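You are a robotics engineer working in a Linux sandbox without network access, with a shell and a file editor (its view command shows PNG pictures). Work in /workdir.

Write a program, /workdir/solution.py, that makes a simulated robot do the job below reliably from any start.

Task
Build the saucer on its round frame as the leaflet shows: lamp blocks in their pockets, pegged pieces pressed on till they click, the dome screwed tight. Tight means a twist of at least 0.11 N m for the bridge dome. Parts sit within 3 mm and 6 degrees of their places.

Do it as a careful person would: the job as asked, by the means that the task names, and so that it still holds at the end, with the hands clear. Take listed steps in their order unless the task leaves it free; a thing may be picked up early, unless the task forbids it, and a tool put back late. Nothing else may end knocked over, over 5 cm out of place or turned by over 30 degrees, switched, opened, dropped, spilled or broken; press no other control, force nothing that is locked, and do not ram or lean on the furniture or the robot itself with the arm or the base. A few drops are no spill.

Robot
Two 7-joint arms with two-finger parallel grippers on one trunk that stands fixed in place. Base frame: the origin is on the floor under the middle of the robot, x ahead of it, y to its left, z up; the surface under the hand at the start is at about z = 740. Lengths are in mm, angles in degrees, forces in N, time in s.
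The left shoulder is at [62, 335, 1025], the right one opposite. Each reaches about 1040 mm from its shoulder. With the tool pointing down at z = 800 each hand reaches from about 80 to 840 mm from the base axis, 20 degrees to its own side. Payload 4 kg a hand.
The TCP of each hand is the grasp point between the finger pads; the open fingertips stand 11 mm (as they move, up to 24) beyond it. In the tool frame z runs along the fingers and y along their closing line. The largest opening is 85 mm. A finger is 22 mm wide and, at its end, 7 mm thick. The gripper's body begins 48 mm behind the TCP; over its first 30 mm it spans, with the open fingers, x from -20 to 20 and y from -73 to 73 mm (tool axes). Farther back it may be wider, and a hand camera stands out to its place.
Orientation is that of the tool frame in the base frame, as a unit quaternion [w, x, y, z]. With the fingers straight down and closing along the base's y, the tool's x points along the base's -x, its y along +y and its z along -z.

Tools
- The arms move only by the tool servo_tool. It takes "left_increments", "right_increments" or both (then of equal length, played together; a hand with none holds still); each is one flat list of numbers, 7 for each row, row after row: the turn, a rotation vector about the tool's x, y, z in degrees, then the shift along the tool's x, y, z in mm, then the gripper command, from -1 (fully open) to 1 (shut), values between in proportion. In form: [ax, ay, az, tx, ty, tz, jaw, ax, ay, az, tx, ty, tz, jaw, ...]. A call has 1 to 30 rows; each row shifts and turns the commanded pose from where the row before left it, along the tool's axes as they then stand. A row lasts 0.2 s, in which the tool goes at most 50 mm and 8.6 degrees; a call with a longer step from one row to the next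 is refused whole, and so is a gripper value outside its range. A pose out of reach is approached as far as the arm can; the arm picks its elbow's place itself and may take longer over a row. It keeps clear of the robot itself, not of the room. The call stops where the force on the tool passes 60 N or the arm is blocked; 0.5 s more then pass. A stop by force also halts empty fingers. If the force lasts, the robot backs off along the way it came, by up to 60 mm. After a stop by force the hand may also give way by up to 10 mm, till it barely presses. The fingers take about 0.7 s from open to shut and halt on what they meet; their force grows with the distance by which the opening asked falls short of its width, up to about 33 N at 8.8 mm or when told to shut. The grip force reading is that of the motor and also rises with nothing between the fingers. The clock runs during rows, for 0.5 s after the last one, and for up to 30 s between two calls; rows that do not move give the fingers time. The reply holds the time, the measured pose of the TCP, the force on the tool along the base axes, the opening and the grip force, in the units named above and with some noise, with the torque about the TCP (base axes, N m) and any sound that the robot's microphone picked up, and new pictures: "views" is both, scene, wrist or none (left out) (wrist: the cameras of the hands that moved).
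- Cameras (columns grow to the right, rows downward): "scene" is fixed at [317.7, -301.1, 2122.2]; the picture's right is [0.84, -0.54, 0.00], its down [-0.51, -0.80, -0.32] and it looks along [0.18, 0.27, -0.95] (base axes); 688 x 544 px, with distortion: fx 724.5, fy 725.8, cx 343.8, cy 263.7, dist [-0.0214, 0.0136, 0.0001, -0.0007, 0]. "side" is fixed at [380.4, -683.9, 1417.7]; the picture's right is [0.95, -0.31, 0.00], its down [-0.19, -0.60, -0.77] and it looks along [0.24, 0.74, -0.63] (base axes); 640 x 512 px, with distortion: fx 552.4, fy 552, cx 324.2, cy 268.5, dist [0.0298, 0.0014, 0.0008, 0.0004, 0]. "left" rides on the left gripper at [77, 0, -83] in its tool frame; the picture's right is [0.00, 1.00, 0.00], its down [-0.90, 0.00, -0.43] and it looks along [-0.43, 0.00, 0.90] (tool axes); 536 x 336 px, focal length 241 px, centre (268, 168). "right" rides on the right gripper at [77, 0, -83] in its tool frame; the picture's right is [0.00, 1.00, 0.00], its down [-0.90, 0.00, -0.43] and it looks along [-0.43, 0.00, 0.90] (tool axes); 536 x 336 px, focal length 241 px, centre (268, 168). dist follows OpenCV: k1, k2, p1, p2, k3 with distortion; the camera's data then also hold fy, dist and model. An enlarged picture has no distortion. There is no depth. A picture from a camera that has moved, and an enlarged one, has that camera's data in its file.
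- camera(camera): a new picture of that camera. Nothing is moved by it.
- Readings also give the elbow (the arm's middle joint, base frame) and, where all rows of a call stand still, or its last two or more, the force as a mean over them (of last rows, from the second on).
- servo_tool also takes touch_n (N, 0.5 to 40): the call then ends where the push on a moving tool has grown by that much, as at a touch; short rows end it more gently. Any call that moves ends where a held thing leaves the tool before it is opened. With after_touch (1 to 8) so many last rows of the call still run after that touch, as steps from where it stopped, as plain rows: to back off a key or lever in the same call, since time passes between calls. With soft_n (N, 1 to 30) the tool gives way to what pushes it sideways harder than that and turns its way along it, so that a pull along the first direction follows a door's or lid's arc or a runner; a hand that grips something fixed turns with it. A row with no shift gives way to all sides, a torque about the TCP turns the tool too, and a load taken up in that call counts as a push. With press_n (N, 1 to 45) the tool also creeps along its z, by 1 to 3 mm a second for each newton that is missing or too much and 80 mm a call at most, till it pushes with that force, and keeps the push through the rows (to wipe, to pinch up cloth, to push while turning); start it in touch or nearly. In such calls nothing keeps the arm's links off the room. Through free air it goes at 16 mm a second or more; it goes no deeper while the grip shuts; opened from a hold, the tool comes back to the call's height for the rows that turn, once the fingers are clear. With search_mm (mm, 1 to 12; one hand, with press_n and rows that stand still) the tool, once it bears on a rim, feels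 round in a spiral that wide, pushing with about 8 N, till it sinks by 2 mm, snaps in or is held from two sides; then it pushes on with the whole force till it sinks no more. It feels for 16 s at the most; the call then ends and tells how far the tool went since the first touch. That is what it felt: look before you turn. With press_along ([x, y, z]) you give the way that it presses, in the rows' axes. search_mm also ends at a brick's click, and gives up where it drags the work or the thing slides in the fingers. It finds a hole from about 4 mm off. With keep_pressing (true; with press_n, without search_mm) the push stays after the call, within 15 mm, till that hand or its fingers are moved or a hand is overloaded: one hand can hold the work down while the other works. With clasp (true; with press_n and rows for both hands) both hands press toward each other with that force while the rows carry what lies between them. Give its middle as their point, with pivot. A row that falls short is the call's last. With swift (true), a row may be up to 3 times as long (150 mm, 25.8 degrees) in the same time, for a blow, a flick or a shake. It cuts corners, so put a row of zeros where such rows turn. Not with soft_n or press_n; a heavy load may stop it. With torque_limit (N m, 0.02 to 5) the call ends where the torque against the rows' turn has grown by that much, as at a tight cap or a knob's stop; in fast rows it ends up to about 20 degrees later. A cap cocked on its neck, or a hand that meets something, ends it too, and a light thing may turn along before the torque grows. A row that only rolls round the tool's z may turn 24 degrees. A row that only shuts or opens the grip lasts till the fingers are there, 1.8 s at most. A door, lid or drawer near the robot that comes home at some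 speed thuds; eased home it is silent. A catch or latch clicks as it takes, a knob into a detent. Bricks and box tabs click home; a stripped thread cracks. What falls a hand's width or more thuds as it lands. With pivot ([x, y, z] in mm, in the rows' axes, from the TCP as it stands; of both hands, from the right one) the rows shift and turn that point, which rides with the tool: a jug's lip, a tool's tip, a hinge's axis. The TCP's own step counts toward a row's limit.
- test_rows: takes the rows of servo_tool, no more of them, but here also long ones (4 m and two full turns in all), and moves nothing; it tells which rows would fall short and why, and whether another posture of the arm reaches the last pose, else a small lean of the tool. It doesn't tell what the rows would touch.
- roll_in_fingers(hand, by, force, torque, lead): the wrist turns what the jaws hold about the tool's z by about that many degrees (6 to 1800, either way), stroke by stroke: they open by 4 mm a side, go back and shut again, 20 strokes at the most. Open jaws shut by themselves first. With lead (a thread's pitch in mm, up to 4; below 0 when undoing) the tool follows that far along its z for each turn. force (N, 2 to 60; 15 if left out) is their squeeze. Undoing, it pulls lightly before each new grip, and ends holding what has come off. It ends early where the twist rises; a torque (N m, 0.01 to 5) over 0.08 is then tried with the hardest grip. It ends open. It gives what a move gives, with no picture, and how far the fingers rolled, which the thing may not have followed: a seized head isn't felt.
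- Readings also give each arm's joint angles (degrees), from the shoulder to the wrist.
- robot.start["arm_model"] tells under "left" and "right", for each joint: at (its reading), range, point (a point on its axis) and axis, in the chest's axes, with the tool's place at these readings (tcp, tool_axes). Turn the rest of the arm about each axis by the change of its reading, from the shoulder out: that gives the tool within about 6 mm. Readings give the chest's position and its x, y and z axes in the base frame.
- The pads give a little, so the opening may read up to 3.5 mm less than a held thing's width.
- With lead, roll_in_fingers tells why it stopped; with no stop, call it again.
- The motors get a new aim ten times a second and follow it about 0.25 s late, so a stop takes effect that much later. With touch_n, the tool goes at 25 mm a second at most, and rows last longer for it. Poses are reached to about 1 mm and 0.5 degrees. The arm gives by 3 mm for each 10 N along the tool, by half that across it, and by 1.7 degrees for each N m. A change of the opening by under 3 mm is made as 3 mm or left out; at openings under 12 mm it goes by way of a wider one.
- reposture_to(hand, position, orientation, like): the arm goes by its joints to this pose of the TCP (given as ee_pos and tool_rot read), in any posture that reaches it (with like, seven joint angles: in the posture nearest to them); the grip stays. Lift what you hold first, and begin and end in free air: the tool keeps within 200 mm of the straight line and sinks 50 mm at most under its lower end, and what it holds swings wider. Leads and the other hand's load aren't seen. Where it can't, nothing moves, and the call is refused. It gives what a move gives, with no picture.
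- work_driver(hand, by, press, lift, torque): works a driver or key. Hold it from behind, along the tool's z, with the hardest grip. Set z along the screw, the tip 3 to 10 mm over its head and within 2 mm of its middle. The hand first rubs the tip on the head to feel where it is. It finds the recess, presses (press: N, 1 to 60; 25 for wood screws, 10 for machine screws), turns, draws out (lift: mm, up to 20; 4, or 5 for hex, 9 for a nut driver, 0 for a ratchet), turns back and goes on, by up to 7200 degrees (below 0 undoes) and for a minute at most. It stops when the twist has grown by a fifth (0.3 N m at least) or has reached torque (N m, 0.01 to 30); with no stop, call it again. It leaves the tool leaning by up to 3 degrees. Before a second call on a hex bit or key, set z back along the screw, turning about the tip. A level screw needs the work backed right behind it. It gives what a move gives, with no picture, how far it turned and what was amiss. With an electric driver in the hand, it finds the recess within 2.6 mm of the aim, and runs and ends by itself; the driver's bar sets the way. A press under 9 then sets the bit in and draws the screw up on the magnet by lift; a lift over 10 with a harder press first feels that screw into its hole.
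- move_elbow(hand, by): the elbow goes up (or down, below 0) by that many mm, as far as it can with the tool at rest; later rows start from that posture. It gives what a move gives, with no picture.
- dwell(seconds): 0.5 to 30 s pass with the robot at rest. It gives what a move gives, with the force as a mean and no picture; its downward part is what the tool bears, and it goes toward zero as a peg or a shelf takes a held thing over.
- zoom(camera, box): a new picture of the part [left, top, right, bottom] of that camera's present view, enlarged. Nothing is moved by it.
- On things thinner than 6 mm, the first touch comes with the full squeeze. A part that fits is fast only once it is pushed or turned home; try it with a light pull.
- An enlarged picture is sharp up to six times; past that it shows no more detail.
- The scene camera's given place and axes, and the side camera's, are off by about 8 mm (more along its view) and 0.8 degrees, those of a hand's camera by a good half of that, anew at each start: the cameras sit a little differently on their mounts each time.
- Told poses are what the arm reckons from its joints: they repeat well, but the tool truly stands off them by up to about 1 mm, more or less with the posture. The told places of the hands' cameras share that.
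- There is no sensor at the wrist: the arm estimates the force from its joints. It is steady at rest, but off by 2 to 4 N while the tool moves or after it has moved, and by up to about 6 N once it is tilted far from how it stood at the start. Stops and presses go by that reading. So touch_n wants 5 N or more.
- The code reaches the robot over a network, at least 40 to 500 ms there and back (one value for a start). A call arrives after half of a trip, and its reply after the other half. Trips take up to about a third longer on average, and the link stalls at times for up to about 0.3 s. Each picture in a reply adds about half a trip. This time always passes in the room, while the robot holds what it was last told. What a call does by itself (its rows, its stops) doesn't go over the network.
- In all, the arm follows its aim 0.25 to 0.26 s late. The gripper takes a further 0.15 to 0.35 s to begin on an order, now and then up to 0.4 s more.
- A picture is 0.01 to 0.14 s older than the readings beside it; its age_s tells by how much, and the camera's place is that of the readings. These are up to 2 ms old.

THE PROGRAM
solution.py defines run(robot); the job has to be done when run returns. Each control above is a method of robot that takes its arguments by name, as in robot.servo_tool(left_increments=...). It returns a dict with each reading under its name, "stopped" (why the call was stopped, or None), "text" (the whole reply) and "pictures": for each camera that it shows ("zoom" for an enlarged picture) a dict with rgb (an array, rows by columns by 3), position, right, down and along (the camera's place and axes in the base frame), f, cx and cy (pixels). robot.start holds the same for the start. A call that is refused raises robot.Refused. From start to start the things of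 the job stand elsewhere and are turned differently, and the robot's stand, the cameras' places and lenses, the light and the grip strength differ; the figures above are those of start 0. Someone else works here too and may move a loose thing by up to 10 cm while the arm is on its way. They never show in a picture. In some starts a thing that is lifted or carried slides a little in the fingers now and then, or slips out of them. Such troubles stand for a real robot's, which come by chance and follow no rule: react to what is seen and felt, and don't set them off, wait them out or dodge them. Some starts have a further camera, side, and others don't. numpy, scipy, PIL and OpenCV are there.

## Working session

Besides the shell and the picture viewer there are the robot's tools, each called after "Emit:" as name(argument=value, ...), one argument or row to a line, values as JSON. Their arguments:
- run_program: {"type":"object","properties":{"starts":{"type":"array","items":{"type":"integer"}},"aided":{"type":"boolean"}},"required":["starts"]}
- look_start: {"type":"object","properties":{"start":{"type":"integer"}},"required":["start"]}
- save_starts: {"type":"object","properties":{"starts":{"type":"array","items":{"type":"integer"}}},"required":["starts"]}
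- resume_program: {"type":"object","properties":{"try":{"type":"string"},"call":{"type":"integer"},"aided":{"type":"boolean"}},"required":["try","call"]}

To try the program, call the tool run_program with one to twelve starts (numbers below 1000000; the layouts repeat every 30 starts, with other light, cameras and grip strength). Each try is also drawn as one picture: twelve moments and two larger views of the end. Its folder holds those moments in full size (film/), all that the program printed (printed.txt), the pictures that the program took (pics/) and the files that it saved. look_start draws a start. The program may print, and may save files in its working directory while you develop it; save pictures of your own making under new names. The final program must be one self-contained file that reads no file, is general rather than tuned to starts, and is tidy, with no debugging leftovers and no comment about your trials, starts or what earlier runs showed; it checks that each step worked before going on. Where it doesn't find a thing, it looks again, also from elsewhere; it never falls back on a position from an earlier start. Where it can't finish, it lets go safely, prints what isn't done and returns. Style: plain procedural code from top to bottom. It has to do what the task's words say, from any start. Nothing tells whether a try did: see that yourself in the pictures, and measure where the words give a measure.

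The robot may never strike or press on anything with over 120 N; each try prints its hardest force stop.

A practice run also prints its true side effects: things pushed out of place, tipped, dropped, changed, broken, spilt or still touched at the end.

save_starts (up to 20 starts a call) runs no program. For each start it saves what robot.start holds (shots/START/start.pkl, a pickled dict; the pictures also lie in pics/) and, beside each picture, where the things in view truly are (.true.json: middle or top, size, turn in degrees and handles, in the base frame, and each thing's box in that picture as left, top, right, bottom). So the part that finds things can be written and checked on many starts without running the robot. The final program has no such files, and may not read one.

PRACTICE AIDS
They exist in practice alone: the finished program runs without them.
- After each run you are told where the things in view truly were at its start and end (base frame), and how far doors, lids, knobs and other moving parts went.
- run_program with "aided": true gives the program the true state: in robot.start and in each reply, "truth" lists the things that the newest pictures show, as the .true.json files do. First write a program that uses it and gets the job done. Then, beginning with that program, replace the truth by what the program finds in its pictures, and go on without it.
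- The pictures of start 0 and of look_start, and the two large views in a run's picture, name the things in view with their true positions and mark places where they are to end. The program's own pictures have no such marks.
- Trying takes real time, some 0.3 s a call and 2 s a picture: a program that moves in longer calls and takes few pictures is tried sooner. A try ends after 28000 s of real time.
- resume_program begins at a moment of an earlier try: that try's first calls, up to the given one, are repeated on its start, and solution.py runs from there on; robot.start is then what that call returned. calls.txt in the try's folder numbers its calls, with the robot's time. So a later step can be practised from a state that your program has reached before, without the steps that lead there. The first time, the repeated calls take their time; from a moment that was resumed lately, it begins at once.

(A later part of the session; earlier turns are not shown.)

```bash
cd /workdir && cat src/80_handle.py src/85_build.py dev/hooks.py
```

```text
# ---------------------------------------------------------------- taking and carrying

def from_picture(view, goal):
    """The pose to aim at so that the tool gets to a goal worked out from the latest picture."""
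    return S["aim"][view["hand"]] @ inv(view["tool"]) @ goal


def squeeze(hand, opening):
    S["opening"][hand] = opening
    send(hand, still(3))


def back_off(hand, opening, far=45):
    squeeze(hand, opening)
    move(hand, [S["aim"][hand] @ shift(0, 0, -far)], step=15, rest=2)


def grasp(thing, way):
    """Closes the fingers on a thing, after a last look from just before it."""
    hand, solid = way["hand"], solid_of(thing)
    travel(hand, thing["pose"] @ way["pose"] @ shift(0, 0, -45), S["table"] + 100, rest=3, opening=way["opening"])
    view = picture_of(hand, apply(thing["pose"], solid["points"]), 10)
    aloft = thing is S["held"]
    pose, met, _ = fit(solid, thing["pose"], [view], (5, 3, 2, 1, 0.5) if aloft else (3, 2, 1, 0.5),
                       (3, 3, 3, 2, 2, 2) if aloft else (2, 2, 0.7, 0.5, 0.5, 3))
    keep("pregrasp", thing["name"], view, pose)  # dev
    note("pregrasp", hand, way["cost"], way["opening"], 180 - tilt(tool(hand)), met, apply(pose, solid["centre"]) - middle(thing))  # dev
    if met < 0.45:
        raise Failed("it is no longer where it was")
    thing["pose"] = pose
    goal = from_picture(view, pose @ way["pose"])
    move(hand, [goal @ shift(0, 0, -32)])
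    move(hand, [goal], step=10, rest=2, touch_n=7)
    note("down", S["reply"]["stopped"], tool(hand)[:3, 3] - goal[:3, 3], force(hand))  # dev
    blocked = S["reply"]["stopped"] and distance(tool(hand), goal)[0] > 2
    if not blocked:
        squeeze(hand, 0)
    note("gap", gap(hand), way["width"], force(hand))  # dev
    if blocked or abs(gap(hand) - way["width"]) > 3.5:
        back_off(hand, way["opening"])
        S["failed grips"].append(pose @ way["pose"])
        raise Failed("the fingers met something" if blocked else "the fingers missed it")
    forget(thing)
    thing.update(hand=hand, held=inv(way["pose"]), width=gap(hand))
    S["held"] = thing


def check_grip(thing):
    if gap(thing["hand"]) < thing["width"] - 4:
        S["held"] = None
        S["loose"].append(thing)
        raise Failed("it slipped out of the fingers")


def see_held(thing, points=(), margin=8):
    """Measures how a thing sits in the fingers.  Gives the picture, which also takes in some other points."""
    hand, solid = thing["hand"], solid_of(thing)
    check_grip(thing)
    points = np.concatenate([apply(tool(hand) @ thing["held"], solid["points"]), np.reshape(points, (-1, 3))])
    view = picture_of(hand, points, margin)
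    T = view["tool"]
    pose, met, _ = fit(solid, T @ thing["held"], [view], (2, 1, 0.5), (1.5, 1, 1, 1.5, 2, 1.5), axes=T)
    if met < 0.55:
        for slide, pitch in itertools.product((0, 4), (0, -10, 10)):
            start = T @ shift(0, 0, slide) @ about([0, 0, 15], [0, pitch, 0]) @ thing["held"]
            other, better, _ = fit(solid, start, [view], (5, 3, 2, 1, 0.5), (4, 1, 4, 3, 10, 4), axes=T)
            if better > met + 0.08:
                pose, met = other, better
    keep("lifted", thing["name"], view, inv(T) @ pose)  # dev
    note("held", gap(hand), met, apply(inv(T) @ pose, solid["centre"]) - apply(thing["held"], solid["centre"]), rotvec(inv(T) @ pose @ inv(thing["held"])))  # dev
    if met < 0.4:
        raise Failed("it can't be made out in the fingers")
    thing["held"] = inv(T) @ pose
    return view


def take(thing, way):
    thing["back"] = thing["pose"]
    use(way["hand"])
    grasp(thing, way)


def lift(thing):
    """Raises a gripped thing.  One that turns out to be fast on the frame is left there."""
    hand, low = thing["hand"], S["aim"][thing["hand"]]
    gently = {"step": 3, "touch_n": 7} if on_frame(middle(thing)) else {"step": 15}
    if not move(hand, [shift(0, 0, 30) @ low], rest=2, **gently) and "force" in (S["reply"]["stopped"] or ""):
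        move(hand, [low], step=3, rest=2)
        release(thing)
        S["fast"] = on_frame(middle(thing))
        raise Failed("it can't be lifted")
    see_held(thing)


def carry(thing, goal):
    """Takes a held thing to a pose, passing over what lies between."""
    hand, load = thing["hand"], apply(thing["held"], solid_of(thing)["points"][::3])
    T = goal @ inv(thing["held"])
    hang = max(-apply(placed(A, 0), load)[:, 2].min() for A in (S["aim"][hand], T))
    travel(hand, T, S["table"] + MAT + 30 + hang, load, step=30, rest=3)
    check_grip(thing)


def unload(hand):
    """Takes back the push that the arm has stored up."""
    for _ in range(4):
        if force(hand)[2] < 5:
            break
        send(hand, [np.r_[0, 0, 0, tool(hand)[2, :3] * max(0.15 * force(hand)[2], 0.8)]] * 2 + still(1))
    S["aim"][hand] = tool(hand)


def release(thing):
    """Opens the fingers a little and draws them back.  The thing counts as loose where it then lies."""
    hand = thing["hand"]
    thing["pose"] = tool(hand) @ thing["held"]
    S["held"] = None
    S["loose"].append(thing)
    back_off(hand, max(gap(hand), thing["width"] + 7))


def lower(thing, goal):
    """Lowers a held thing till it touches, and lets it go."""
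    hand = thing["hand"]
    T = goal @ inv(thing["held"])
    T = shift(0, 0, max(1 - headroom(T, gap(hand)), -0.5)) @ T
    move(hand, [S["aim"][hand] @ inv(tool(hand)) @ T], step=3, rest=2, touch_n=6)
    note("lowered", S["reply"]["stopped"], tool(hand)[:3, 3] - T[:3, 3], force(hand), 180 - tilt(T), tilt(goal))  # dev
    release(thing)


def pass_over(thing, give, take):
    """Holds a thing out to the other hand, which takes it."""
    carry(thing, give["goal"])
    thing["pose"] = see_held(thing)["tool"] @ thing["held"]
    S["busy"].add(take["hand"])
    travel(take["hand"], thing["pose"] @ take["pose"] @ shift(0, 0, -90), S["table"] + 200, opening=take["opening"])
    try:
        grasp(thing, take)
    except Failed:
        back_off(take["hand"], take["opening"])
        park(take["hand"])
        raise
    back_off(give["hand"], give["width"] + 12, far=80)
    park(give["hand"])
    see_held(thing)


def rearrange(thing):
    """Sets a thing down anew, so that it can be gripped for its place."""
    ways = detour(thing)
    note("detour", [(w["hand"], w["width"], round(w["cost"], 1), w["goal"][:3, 3].round().tolist(), round(tilt(w["goal"]))) for w in ways])  # dev
    take(thing, ways[0])
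    lift(thing)
    if len(ways) > 1:
        pass_over(thing, *ways)
    thing["back"] = ways[-1]["goal"]
    carry(thing, shift(0, 0, 15) @ thing["back"])
    see_held(thing)
    lower(thing, thing["back"])


def let_go():
    """After a trouble: what is still in the hand is put back."""
    thing = S["held"]
    if thing:
        try:
            check_grip(thing)
            carry(thing, shift(0, 0, 15) @ thing["back"])
        except Failed as trouble:
            print(f"{thing['name']}: {trouble}")
        if S["held"]:
            lower(thing, thing["back"])


# ---------------------------------------------------------------- putting things in their places

# how high over its place a thing is lined up
RISE = {"lamp": 8, "board": 49, "panel": 10, "hull": 18, "wedge": 32, "tower": 49, "dome": 12, "beacon": 12}
PEGGED = ("board", "panel", "hull", "wedge", "beacon")
TWIST = 0.22  # N m, twice what counts as tight, since the arm only estimates it


def nearest_seat(name, seat, pose):
    """A thing's place, turned to suit its pose as far as its shape leaves that free."""
    spin = heading((inv(S["frame"] @ seat) @ pose)[:3, 0])
    return S["frame"] @ seat @ yaw(spin if name in ROUND else 180 * (abs(spin) > 90 and name == "lamp"))


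def off_seat(name, seat, pose):
    """How far a thing's middle lies beside its place and above it, and by how much it is turned."""
    target, centre = nearest_seat(name, seat, pose), S["solids"][name]["centre"]
    miss = apply(pose, centre) - apply(target, centre)
    return np.hypot(*miss[:2]), miss[2], distance(pose, target)[1]


def see_frame(view, thing, pose):
    """Brings the frame's pose up to date from a picture in which a thing hides a part of it."""
    frame, met, _ = fit(S["solids"]["frame"], S["frame"], [view], (3, 2, 1, 0.5), (2, 2, 0.7, 0.1, 0.1, 0.5),
                        [(solid_of(thing), pose)])
    keep("align", thing["name"], view, pose, frame)  # dev
    note("frame", met, frame[:3, 3] - S["frame"][:3, 3], heading(frame[:3, 0]))  # dev
    if met < 0.5:
        S["doubt"] = True
        raise Failed("the frame is no longer where it was")
    S["frame"] = shift(frame[:3, 3]) @ yaw(heading(frame[:3, 0]))


def align(thing, seat):
    """Lines a held thing up over its place, seeing both in one picture.  Gives the pose to aim at for the place."""
    name, hand, solid = thing["name"], thing["hand"], solid_of(thing)
    rise = RISE[kind(name)]
    for _ in range(4):
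        view = see_held(thing, apply(S["frame"] @ seat, solid["points"]), 35 if solid["size"] < 30 else 15)
        pose = view["tool"] @ thing["held"]
        see_frame(view, thing, pose)
        T = nearest_seat(name, seat, pose) @ inv(thing["held"])
        if clearance(T, gap(hand), obstacles()) < 0.2 or not within_reach(hand, T):
            raise Failed("it has slid too far in the fingers")
        beside, above, turned = off_seat(name, seat, pose)
        note("align", beside, above, turned)  # dev
        goal = from_picture(view, T)
        if beside < 1 and abs(above - rise) < 2 and turned < 1.5:
            break
        move(hand, [shift(0, 0, rise) @ goal], step=8, rest=3)
    return goal


def press(hand, newtons):
    """Pushes down, feeling round for the hole."""
    send(hand, still(5), press_n=newtons, search_mm=3, press_along=(-tool(hand)[2, :3]).tolist())
    note("press", [l for l in S["reply"]["text"].splitlines() if "went" in l or "heard" in l], force(hand), gap(hand), S["reply"]["time"])  # dev
    unload(hand)


def clicked():
    return any("snap" in sound or "click" in sound for sound in S["heard"])


def roll(hand, degrees):
    """Turns the dome in the fingers until something stops it.  Tells what did."""
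    for _ in range(4):
        reply = call("roll_in_fingers", hand=hand, by=degrees, force=20, torque=TWIST, lead=float(np.sign(degrees)))
        S["aim"][hand], S["opening"][hand] = tool(hand), gap(hand)
        note("roll", [l for l in reply["text"].splitlines() if not l.startswith(("left", "right", "chest"))], tool(hand)[:3, 3], gap(hand))  # dev
        if reply["stopped"]:
            return reply["stopped"]
    return ""


def screw(thing):
    """Screws the dome down.  The fingers end open."""
    S["fast"] = "twist" in roll(thing["hand"], 1800)
    if not S["fast"]:
        release(thing)
        raise Failed("it did not get tight")


def unscrew(thing):
    roll(thing["hand"], -1800)
    squeeze(thing["hand"], 0)
    S["fast"] = False


def insert(thing, seat):
    """Lowers a held thing into its place.  A pegged one is pressed till it clicks, the dome is screwed on."""
    name, hand = thing["name"], thing["hand"]
    for _ in range(3):
        goal = align(thing, seat)
        low = shift(tool(hand)[:3, 3] - S["aim"][hand][:3, 3]) @ goal
        S["heard"].clear()
        move(hand, [shift(0, 0, -1.5) @ goal], step=2, rest=2, touch_n=6)
        note("touch", S["reply"]["stopped"] is not None, tool(hand)[:3, 3] - low[:3, 3], force(hand), S["heard"], S["reply"]["time"])  # dev
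        check_grip(thing)
        above, pegged = tool(hand)[2, 3] - low[2, 3], kind(name) in PEGGED
        if not clicked() if pegged else above > (6.5 if name == "dome" else 2.5):
            press(hand, 28 if pegged else 10)
        note("end", tool(hand)[:3, 3] - low[:3, 3])  # dev
        miss = distance(tool(hand), low)[0]
        if name == "dome" and miss < 7:
            return screw(thing)
        S["fast"] = pegged and clicked() and miss < 6
        if S["fast"] or not pegged and miss < 2.5:
            return
        thing["pose"] = tool(hand) @ thing["held"]
        lift(thing)
        move(hand, [shift(0, 0, RISE[kind(name)]) @ goal], step=8, rest=3)
    raise Failed("it would not go home")


def sits(name, seat, pose):
    beside, above, turned = off_seat(name, seat, pose)
    note("sits", beside, above, turned)  # dev
    return beside < 2 and abs(above) < 2.2 and turned < 4


def check_seat(thing, seat):
    """Looks whether a thing that has been let go sits in its place."""
    name, hand, solid = thing["name"], thing["hand"], solid_of(thing)
    squeeze(hand, 85)
    target = nearest_seat(name, seat, thing["pose"])
    view = picture_of(hand, apply(target, solid["points"]), 35 if solid["size"] < 30 else 20)
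    pose, met, _ = fit(solid, target, [view], (3, 2, 1, 0.5), (3, 3, 3, 5, 5, 5), [(S["solids"]["frame"], S["frame"])])
    see_frame(view, thing, pose)
    note("placed", met)  # dev
    if met < 0.5 or not sits(name, seat, pose):
        raise Failed("it does not sit right")


def locate(name):
    """The loose thing of a name that is best to begin with, freshly looked at."""
    for again in range(3):
        if again or S["doubt"]:
            look_over(low=again > 1)
            S["doubt"] = False
        things = [thing for thing in S["loose"] if thing["name"] == name]
        if things:
            thing = min(things, key=lambda thing: 100 * thing["troubles"] + tilt(thing["pose"]) + 200 * ~on_frame(middle(thing)))
            if inspect(thing):
                return thing
    raise Failed("it was not found")


def advance(thing, seat):
    """Brings a thing into its place, or at least into a better lie.  Tells whether it is in place."""
    name = thing["name"]
    if sits(name, seat, thing["pose"]) and (S["fast"] or name in ("lamp", "tower")):
        return True
    way = best_way(thing, seating_grips(name), seat_goals(name, seat), 0.7)
    if not way:
        rearrange(thing)
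        return False
    take(thing, way)
    if S["fast"] and name == "dome":
        unscrew(thing)
    if S["fast"]:
        press(way["hand"], 30)
    else:
        lift(thing)
        carry(thing, shift(0, 0, RISE[kind(name)] + 12) @ way["goal"])
        insert(thing, seat)
    release(thing)
    check_seat(thing, seat)
    return True


def install(name, seat):
    """One step of the leaflet.  Tells whether it was done."""
    S.update({"fast": False, "failed grips": []})
    for _ in range(14):
        thing = None
        try:
            thing = locate(name)
            if advance(thing, seat):
                forget(thing)
                S["done"].append((name, seat))
                S["pieces"]["frame"] += moved(seat, *S["pieces"][name])
                S["solids"]["frame"] = build(S["pieces"]["frame"])
                return True
        except Failed as trouble:
            print(f"{name}: {trouble}")
            let_go()
            if thing:
                thing["troubles"] += 1
                S["doubt"] |= thing["troubles"] > 1
    return False


def begin(robot):
    S.clear()
    S.update(robot=robot, reply=dict(robot.start), table=740.0, leaflet=np.zeros((0, 3)), loose=[], done=[], heard=[],
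             held=None, doubt=False, busy=set(HANDS), opening=dict.fromkeys(HANDS, 85), mount=dict.fromkeys(HANDS, MOUNT))
    S["aim"] = {hand: tool(hand) for hand in HANDS}
    read_arms(robot.start)
    make_solids()


def run(robot):
    begin(robot)
    try:
        survey()
        for name, seat in steps():
            checkpoint(name)  # dev
            if not install(name, seat):
                break
    except Failed as trouble:
        print(trouble)
    for hand in sorted(S["busy"]):
        try:
            park(hand)
        except Failed as trouble:
            print(trouble)
    left = [name for name, _ in steps()[len(S["done"]):]]
    print("Not done: " + ", ".join(left) if left else "The saucer is built.")

import pickle, time, os
DEBUG = []; CALLS = [0]; T0 = time.process_time()
def strip(x):
    if isinstance(x, dict): return {k: strip(v) for k, v in x.items() if k not in ("levels", "plans", "cast") or "rgb" not in x}
    if isinstance(x, (list, tuple)): return type(x)(strip(v) for v in x)
    return x
def state(): return strip({k: v for k, v in S.items() if k not in ("robot", "solids", "pieces", "reply")})
def keep(*a):
    with open('debug.pkl', 'ab') as f: pickle.dump(strip(a) + ({'done': len(S['done']), 'mount': S['mount']},), f)
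def note(*a):
    print("   ", *[np.round(x, 2).tolist() if isinstance(x, (np.ndarray, float)) else x for x in a], flush=True)
def log(name, arguments, reply):
    for l in reply["text"].splitlines():
        if l.startswith('heard') and 'snap' not in l: note('!!', name, l)
    if name in ('reposture_to', 'move_elbow'): note(name, arguments.get('hand'))
    if reply['stopped'] and not ('touch_n' in arguments or 'press_n' in arguments): note('!! stopped', name, reply['stopped'])
def checkpoint(name):
    print(len(S['done']), name, 't', S['reply']['time'], 'cpu', round(time.process_time() - T0), flush=True)
    pickle.dump({**state(), 'time': S['reply']['time']}, open('cp%02d.pkl' % len(S['done']), 'wb'))
    pickle.dump(state(), open('state.pkl', 'wb'))
def restore(path):
    S.update(pickle.load(open(path, 'rb'))); make_solids()
    for name, seat in S['done']: S['pieces']['frame'] += moved(seat, *S['pieces'][name])
    S['solids']['frame'] = build(S['pieces']['frame'])
```

```bash
cd /workdir && cat src/40_cam.py src/50_shapes.py src/55_gripper.py
```

```text
# ---------------------------------------------------------------- cameras

MOUNT = shift(77, 0, -83) @ turn([0, -25.5, 0]) @ yaw(90)  # a hand camera in its tool frame
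WIDTH, HEIGHT, FOCAL = 536, 336, 240.7


def camera_pose(view):
    return view["tool"] @ S["mount"][view["hand"]]


def project(view, points):
    """The pixels of points in the base frame."""
    d = apply(inv(camera_pose(view)), points)
    return view["centre"] + view["f"] * d[..., :2] / np.maximum(d[..., 2:], 1)


def picture(hand, box):
    """An enlarged picture of a part of a hand camera's view."""
    shot = S["robot"].zoom(camera=hand, box=[float(v) for v in box])["pictures"]["zoom"]
    told = shift(shot["position"])
    told[:3, :3] = Rotation.from_matrix(np.stack([shot["right"], shot["down"], shot["along"]], 1)).as_matrix()
    return {"hand": hand, "tool": told @ inv(MOUNT), "read": tool(hand), "gap": gap(hand), "rgb": shot["rgb"],
            "f": shot["f"], "centre": np.array([shot["cx"], shot["cy"]]) - 0.5}


def picture_of(hand, points, margin):
    """A picture that takes in some points and a margin around them, as far as the camera's view allows."""
    size = np.array([WIDTH, HEIGHT])
    whole = {"hand": hand, "tool": tool(hand), "f": FOCAL, "centre": size / 2}
    pixels = project(whole, points)
    spare = margin * FOCAL / np.linalg.norm(np.mean(points, 0) - camera_pose(whole)[:3, 3])
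    low, high = np.clip(pixels.min(0) - spare, 0, size), np.clip(pixels.max(0) + spare, 0, size)
    extent = size * np.clip(((high - low) / size).max(), 0.17, 1)
    corner = np.clip((low + high - extent) / 2, 0, size - extent)
    return picture(hand, np.round([*corner, *(corner + extent)]))


def looking(point, distance, facing, lean=25.5):
    """The tool pose whose camera has a point a little above the middle of its view.

    With the usual lean the camera looks straight down; facing is the tool's yaw.
    """
    T = yaw(facing) @ turn([0, lean, 0]) @ DOWN
    sight = (T @ MOUNT)[:3, :3] @ unit([0, -0.12, 1])
    return placed(T @ MOUNT, point - distance * sight) @ inv(MOUNT)


def leaned_into_reach(hand, T, point, most=45):
    """A tool pose tipped about a point towards the shoulder, or away from it, until the arm gets there."""
    axis = unit(np.cross(UP, S["arms"][hand]["shoulder"] - T[:3, 3]))
    for angle in sorted(range(-most, most + 1, 3), key=abs):
        tipped = about(point, angle * axis) @ T
        if within_reach(hand, tipped, 12):
            return tipped
    return T


# ---------------------------------------------------------------- shapes

CELL = 0.4  # the grid of a solid's height maps


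def piece(rings, colour, cut=0):
    """Outlines stacked from bottom to top.  With cut 1 it is a hollow from above, with -1 from below."""
    return {"rings": np.array(rings, float), "colour": colour, "cut": cut}


def drum(profile, colour, cut=0):
    """A round piece from a list of (radius, height)."""
    angles = np.linspace(0, 360, max(24, int(2.2 * np.max(profile, 0)[0])), endpoint=False)
    return piece([polar(r, angles, z) for r, z in profile], colour, cut)


def block(profile, colour, cut=0):
    """A square piece from a list of (half length, half width, height)."""
    along, across = (np.linspace(-1, 1, max(2, int(half)), endpoint=False) for half in profile[0][:2])
    x = np.r_[along, 1 + 0 * across, -along, -1 + 0 * across]
    y = np.r_[-1 + 0 * along, across, 1 + 0 * along, -across]
    return piece([np.c_[a * x, b * y, z + 0 * x] for a, b, z in profile], colour, cut)


def sector(inner, outer, half, low, high, colour, cut=0):
    """A piece of a ring about the saucer's axis.  Its heights are functions of the radius."""
    side = np.linspace(inner, outer, int((outer - inner) / 2.2), endpoint=False)
    out, back = (np.linspace(-half, half, int(r * half / 65) + 2, endpoint=False) for r in (outer, inner))
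    r = np.r_[side, outer + 0 * out, inner + outer - side, inner + 0 * back]
    angle = np.r_[-half + 0 * side, out, half + 0 * side, -back]
    return piece([polar(r, angle, low(r)), polar(r, angle, high(r))], colour, cut)


def moved(T, *pieces):
    return [{**p, "rings": apply(T, p["rings"])} for p in pieces]


def units(vectors):
    return vectors / np.maximum(np.linalg.norm(vectors, axis=-1, keepdims=True), 1e-9)


def mesh(p):
    """The edges of a piece as rows of (middle, stretch, normal, other normal), and its side faces."""
    rings = p["rings"] * [1, 1, -1] if p["cut"] < 0 else p["rings"]
    rings = rings[::-1] if p["cut"] < 0 else rings
    along = np.roll(rings, -1, 1) - rings
    middles = rings + along / 2
    rise = np.diff(rings, axis=0)
    sides = units(np.cross(along[1:] + along[:-1], np.diff(middles, axis=0))) * (-1 if p["cut"] else 1)
    faces = np.concatenate([0 * sides[:1] - UP, sides, 0 * sides[:1] + UP])
    edges = [np.stack([middles, along, faces[:-1], faces[1:]], -2).reshape(-1, 4, 3)]
    spots = []
    for band, normals in enumerate(sides):
        count = int(np.abs(rise[band, :, 2]).max() / 2.5 + 0.7)
        for share in (np.arange(count) + 0.5) / max(count, 1):
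            points = rings[band] + share * rise[band]
            edges.append(np.stack([points, rise[band] / count, np.roll(normals, 1, 0), normals], 1))
            spots.append(np.stack([points + along[band] / 2, normals], 1))
    edges, spots = np.concatenate(edges), np.concatenate(spots + [np.zeros((0, 2, 3))])
    flip = [1, 1, -1 if p["cut"] < 0 else 1]
    return edges * flip, spots * flip


def cells_of(solid, points):
    """Where points, in a solid's own frame, lie on its height maps."""
    cells = ((points[..., :2] - solid["low"][:2]) / CELL + 0.5).astype(int)
    cells = np.clip(cells, 0, np.array(solid["top"].shape) - 1)
    return cells[..., 0], cells[..., 1]


def contains(solid, points):
    cells = cells_of(solid, points)
    return (points[..., 2] < solid["top"][cells]) & (points[..., 2] > solid["bottom"][cells])


def build(pieces):
    """A solid: its height maps, the edges that may show, and spots of its surface with their colours."""
    corners = np.concatenate([p["rings"].reshape(-1, 3) for p in pieces])
    low, high = corners.min(0) - 1, corners.max(0) + 1
    x, y = np.meshgrid(*(np.arange(low[i], high[i], CELL) for i in (0, 1)), indexing="ij")
    radius = np.hypot(x, y)
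    top, bottom, paint = np.full(x.shape, -99.0), np.full(x.shape, 99.0), np.zeros(x.shape, np.uint8)
    for p in pieces:
        for ring in p["rings"]:
            outline = np.round((ring[:, 1::-1] - low[1::-1]) / CELL * 16).astype(np.int32)
            where = np.nonzero(cv2.fillPoly(np.zeros(x.shape, np.uint8), [outline], 1, shift=4))
            radii = np.hypot(ring[:, 0], ring[:, 1])
            z = np.interp(radius[where], np.sort(radii), ring[np.argsort(radii), 2])
            before = top[where]
            if p["cut"] >= 0:
                top[where] = np.minimum(before, z) if p["cut"] else np.maximum(before, z)
            if p["cut"] <= 0:
                bottom[where] = np.maximum(bottom[where], z) if p["cut"] else np.minimum(bottom[where], z)
            paint[where] = np.where(top[where] != before, COLOURS.index(p["colour"]), paint[where])
    solid = {"low": low, "high": high, "top": top, "bottom": bottom}

    meshes = [mesh(p) for p in pieces]
    edges = np.concatenate([m[0] for m in meshes])
    steep = np.where(np.abs(edges[:, 2:3, 2]) < np.abs(edges[:, 3:4, 2]), edges[:, 2], edges[:, 3])
    flat = (edges[:, 2] + edges[:, 3] - steep)[:, 2:] * UP
    bent = (edges[:, 2] * edges[:, 3]).sum(1) < 0.99999
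    solid["edges"] = edges[bent & ~contains(solid, edges[:, 0] + 0.7 * steep - 0.03 * flat)]

    plain = (cv2.dilate(paint, np.ones((5, 5))) == cv2.erode(paint, np.ones((5, 5)))) & (top > bottom)
    every = int(np.clip(np.sqrt(plain.sum() / 300), 3, 10))
    plain &= (np.indices(x.shape) % every == 0).all(0)
    lids = [np.stack([np.c_[x[plain], y[plain], z[plain]], np.tile(way * UP, (plain.sum(), 1))], 1)
            for z, way in ((top, 1), (bottom, -1))]
    spots = np.concatenate(lids + [m[1] for m in meshes])
    colours = np.concatenate([paint[plain], np.full(plain.sum(), COLOURS.index(pieces[0]["colour"]))]
                             + [np.full(len(m[1]), COLOURS.index(p["colour"])) for m, p in zip(meshes, pieces)])
    bare = ~contains(solid, spots[:, 0] + 0.7 * spots[:, 1])
    solid["spots"], solid["colours"] = spots[bare], colours[bare]
    solid["points"] = np.concatenate([solid["edges"][:, 0], solid["spots"][:, 0]])
    filled = top > bottom
    solid["areas"] = {COLOURS[c]: (paint[filled] == c).sum() for c in np.unique(solid["colours"])}
    solid["centre"] = np.array([x[filled].mean(), y[filled].mean(), (top + bottom)[filled].mean() / 2])
    solid["size"] = np.linalg.norm(solid["points"] - solid["centre"], axis=1).max()
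    return solid


# ---------------------------------------------------------------- the kit

# log(red / green) and log(blue / green), the spread of each, and the range of log brightness against the mat's
TINTS = {"grey": (0.02, -0.01, 0.17, 0.17, -0.1, 1.5), "black": (0.05, 0, 0.25, 0.25, -3, 0.25),
         "white": (0.02, 0, 0.15, 0.15, 0.7, 3), "cream": (0.05, -0.15, 0.15, 0.2, 0.4, 3),
         "amber": (0.2, -0.9, 0.35, 1.0, 0.2, 3), "metal": (0.1, -0.1, 0.3, 0.3, -1, 3),
         "red": (0.95, -0.1, 0.4, 0.4, -0.7, 1), "beacon": (1.15, -0.05, 0.9, 0.3, -1.5, 2),
         "orange": (0.62, -0.85, 0.33, 0.33, -0.1, 1.2), "yellow": (0.24, -1.3, 0.45, 0.45, 0, 1.2),
         "green": (-0.65, -0.56, 0.23, 0.23, -0.5, 0.7), "teal": (-0.68, 0.04, 0.23, 0.23, -0.2, 1),
         "blue": (-0.39, 0.59, 0.25, 0.25, -0.4, 0.8), "purple": (0.37, 0.56, 0.3, 0.3, -0.2, 1),
         "board": (-0.35, -0.35, 0.22, 0.22, -0.3, 0.9), "dome": (-0.45, 0.35, 0.3, 0.3, -0.8, 1.2),
         "mat": (-0.41, -0.19, 0.15, 0.15, -1.5, 0.6)}
COLOURS = list(TINTS)
FLOOR, DECK = 3.0, 8.0  # the frame's floor and the top of its ribs
PANELS = {"yellow": 96, "blue": 152, "red": 40, "black": -40, "orange": -96, "green": -152}
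HULLS = {"teal": -68, "white": 180, "purple": 68}
KIT = ["yellow panel", "blue panel", "red panel", "orange panel", "green panel", "teal hull", "purple hull",
       "black panel", "white hull", "tower", "board", "dome", "beacon", "wedge", "lamp"]  # the most distinct first
ROUND = ("tower", "dome", "beacon")
POCKET = 94.5  # the radius at which the lamps sit
MAT = 10.0  # the mat's thickness


def level(z):
    return lambda r: z + 0 * r


def vault(inner, outer, high, drop, lift=0.0):
    """The top of a deck piece, which falls away towards its rim."""
    return lambda r: high + lift - drop * np.clip((r - inner) / (outer - inner), 0, 1) ** 1.6


def frame_pieces():
    pieces = [drum([(118, 0), (118, DECK)], "grey"), drum([(111, FLOOR), (111, DECK)], "grey", 1),
              drum([(76, FLOOR), (76, DECK)], "grey"), drum([(67, FLOOR), (67, DECK)], "grey", 1),
              drum([(32, FLOOR), (32, DECK)], "grey"), drum([(2.9, DECK), (2.9, 52.2), (2.1, 53)], "metal")]
    for angle in (12, 68, 124, 180, -124, -68, -12):
        pieces += moved(yaw(angle) @ shift(72, 0, 0), block([(42, 2.6, FLOOR), (42, 2.6, DECK)], "grey"))
    bosses = [(94, a) for a in (26, 61, 78.5, 117, 131, 173, -166, -137, -113.5, -81, -61, -25)]
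    bosses += [(50, a) for a in (46, 104, 151, -144, -104, -32)] + [(52, 0), (83, 0)]
    for r, angle in bosses:
        pieces += moved(shift(polar(r, angle)), drum([(5.2, FLOOR), (5.2, DECK)], "grey"),
                        drum([(1.8, DECK), (1.8, DECK + 5), (1.2, DECK + 6)], "grey"))
    for y in (-14, 14):
        pieces += moved(shift(4.8, y, 0), drum([(1.8, DECK), (1.8, DECK + 3), (1.2, DECK + 3.5)], "grey"))
    for colour, angle in PANELS.items():
        pieces += moved(shift(polar(81.5, angle)), drum([(5.2, FLOOR), (5.2, FLOOR + 0.1)], colour))
        pieces += moved(pocket_seat(angle), block([(14.4, 6.4, 0), (14.4, 6.4, 4.6)], "grey"),
                        block([(12.5, 5.0, 0), (13.3, 5.3, 4.6)], "grey", 1))
    for colour, angle in HULLS.items():
        pieces += moved(shift(polar(50, angle + 14)), drum([(5.2, FLOOR), (5.2, FLOOR + 0.1)], colour))
    return pieces


def pocket_seat(angle):
    return yaw(angle) @ shift(POCKET, 0, FLOOR) @ yaw(90)


def lamp_pieces():
    pieces = [block([(12, 4.5, 0), (12, 4.5, 12)], "cream")]
    for x in (-7, 0, 7):
        pieces += moved(shift(x, 0, 0), drum([(2.1, 12), (2.1, 12.6)], "amber"))
    return pieces


def panel_pieces(colour):
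    top = 72, 117, 14.7, 5.6
    return [sector(72, 117, 27.5, level(0), vault(*top), "grey"),
            sector(76.5, 92.5, 11, vault(*top), vault(*top, 0.4), colour)]


def hull_pieces(colour):
    top = 28, 71, 28, 4
    return [sector(28, 71, 55.5, level(0), vault(*top), "grey"),
            sector(35.7, 47.8, 36.4, vault(*top), vault(*top, 0.4), colour)]


def wedge_pieces():
    top = 28, 117, 28, 8
    pieces = [sector(28, 117, 11.5, level(0), vault(*top), "grey")]
    pieces += moved(shift(9.5, 0, 0), sector(20.5, 105.5, 11.5, level(0), level(18), "grey", -1))
    for x in (52, 83):
        pieces += moved(shift(x, 0, 0), drum([(5, 0), (5, 18)], "grey"), drum([(2.4, 0), (2.4, 7)], "grey", -1))
    return pieces + moved(shift(92, 0, 0), block([(19.8, 12.9, 20), (19.8, 12.9, 33.5)], "grey")) + moved(
        shift(90, 0, 0), drum([(2.4, 33.5), (2.4, 41.6)], "grey"))


def board_pieces():
    pieces = [drum([(23, 8), (23, 9.6)], "board"), drum([(8, 0), (8, 19)], "black"),
              drum([(3.45, 0), (3.45, 19)], "black", 1)]
    pieces += moved(shift(-16.5, 0, 0), block([(3.5, 7, 9.6), (3.5, 7, 14.9)], "white"))
    for angle in range(-120, 121, 40):
        pieces += moved(yaw(angle) @ shift(18, 0, 0), block([(1.5, 2, 9.6), (1.5, 2, 11)], "cream"))
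    return pieces


def tower_pieces():
    return [drum([(26.5, 0), (27, 0.5), (27, 34.6), (25, 36.6)], "grey"), drum([(3.4, 0), (3.4, 36.6)], "black", 1)]


def dome_pieces():
    cap = [(19.4 * np.sin(a), 19.4 * np.cos(a) - 2.4) for a in np.radians(np.linspace(50.2, 4, 8))]
    return [drum([(16, 0), (16, 9.3)], "metal"), drum(cap, "dome")]


def beacon_pieces():
    return [drum([(6.8, 0), (6.8, 12.2), (6, 12.5)], "beacon")]


def seat_of(name):
    """A thing's place in the frame's own axes."""
    places = {"dome": (0, 0, DECK + 36.6), "beacon": (90, 0, DECK + 33.7)}
    return yaw({**PANELS, **HULLS}.get(name.split()[0], 0)) @ shift(*places.get(name, (0, 0, DECK)))


def steps():
    """The leaflet's steps in their order: the name of each thing and its place."""
    names = ["board", *(colour + " panel" for colour in PANELS), *(colour + " hull" for colour in HULLS),
             "wedge", "tower", "dome", "beacon"]
    return [("lamp", pocket_seat(angle)) for angle in PANELS.values()] + [(name, seat_of(name)) for name in names]


def make_solids():
    pieces = {"frame": frame_pieces(), "lamp": lamp_pieces(), "board": board_pieces(), "wedge": wedge_pieces(),
              "tower": tower_pieces(), "dome": dome_pieces(), "beacon": beacon_pieces()}
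    pieces.update({colour + " panel": panel_pieces(colour) for colour in PANELS})
    pieces.update({colour + " hull": hull_pieces(colour) for colour in HULLS})
    S["pieces"] = pieces
    S["solids"] = {name: build(pieces[name]) for name in pieces}


# ---------------------------------------------------------------- the gripper's shape

def fingertip(opening):
    """How far the fingertips stand beyond the TCP."""
    return np.sqrt(57.5 ** 2 - (opening / 2 - 5.7) ** 2) - 33


def gripper_boxes(opening):
    """The hand as boxes (lowest corner, highest corner) in the tool frame, from the fingertips upwards."""
    tip, pad = fingertip(opening), opening / 2
    finger = [[[-11, pad, tip - 20], [11, pad + 7.5, tip]],
              [[-13.5, pad, tip - 40], [13.5, pad + 15, tip - 20]],
              [[-19, pad, -78], [19, pad + 33, tip - 40]]]
    boxes = [[[a[0], min(s * a[1], s * b[1]), a[2]], [b[0], max(s * a[1], s * b[1]), b[2]]]
             for a, b in finger for s in (1, -1)]
    body = [[[-20, -pad - 1, -78], [20, pad + 1, -48]], [[-20, -68, -105], [20, 68, -60]],
            [[-58, -42, -125], [42, 42, -72]], [[-46, -46, -330], [46, 46, -125]]]
    cameras = [[[35, -16, -125], [104, 16, -74]], [[30, -48, -190], [82, 48, -125]]]
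    return np.array(boxes + body + cameras, float)


def hand_points(opening):
    """Points all over the hand, in the tool frame."""
    points = []
    for low, high in gripper_boxes(opening):
        counts = np.ceil((high - low) / 10).astype(int)
        shares = np.argwhere(np.ones(counts + 1)) / counts
        points.append(low + (high - low) * shares[((shares == 0) | (shares == 1)).any(1)])
    return np.concatenate(points)
```

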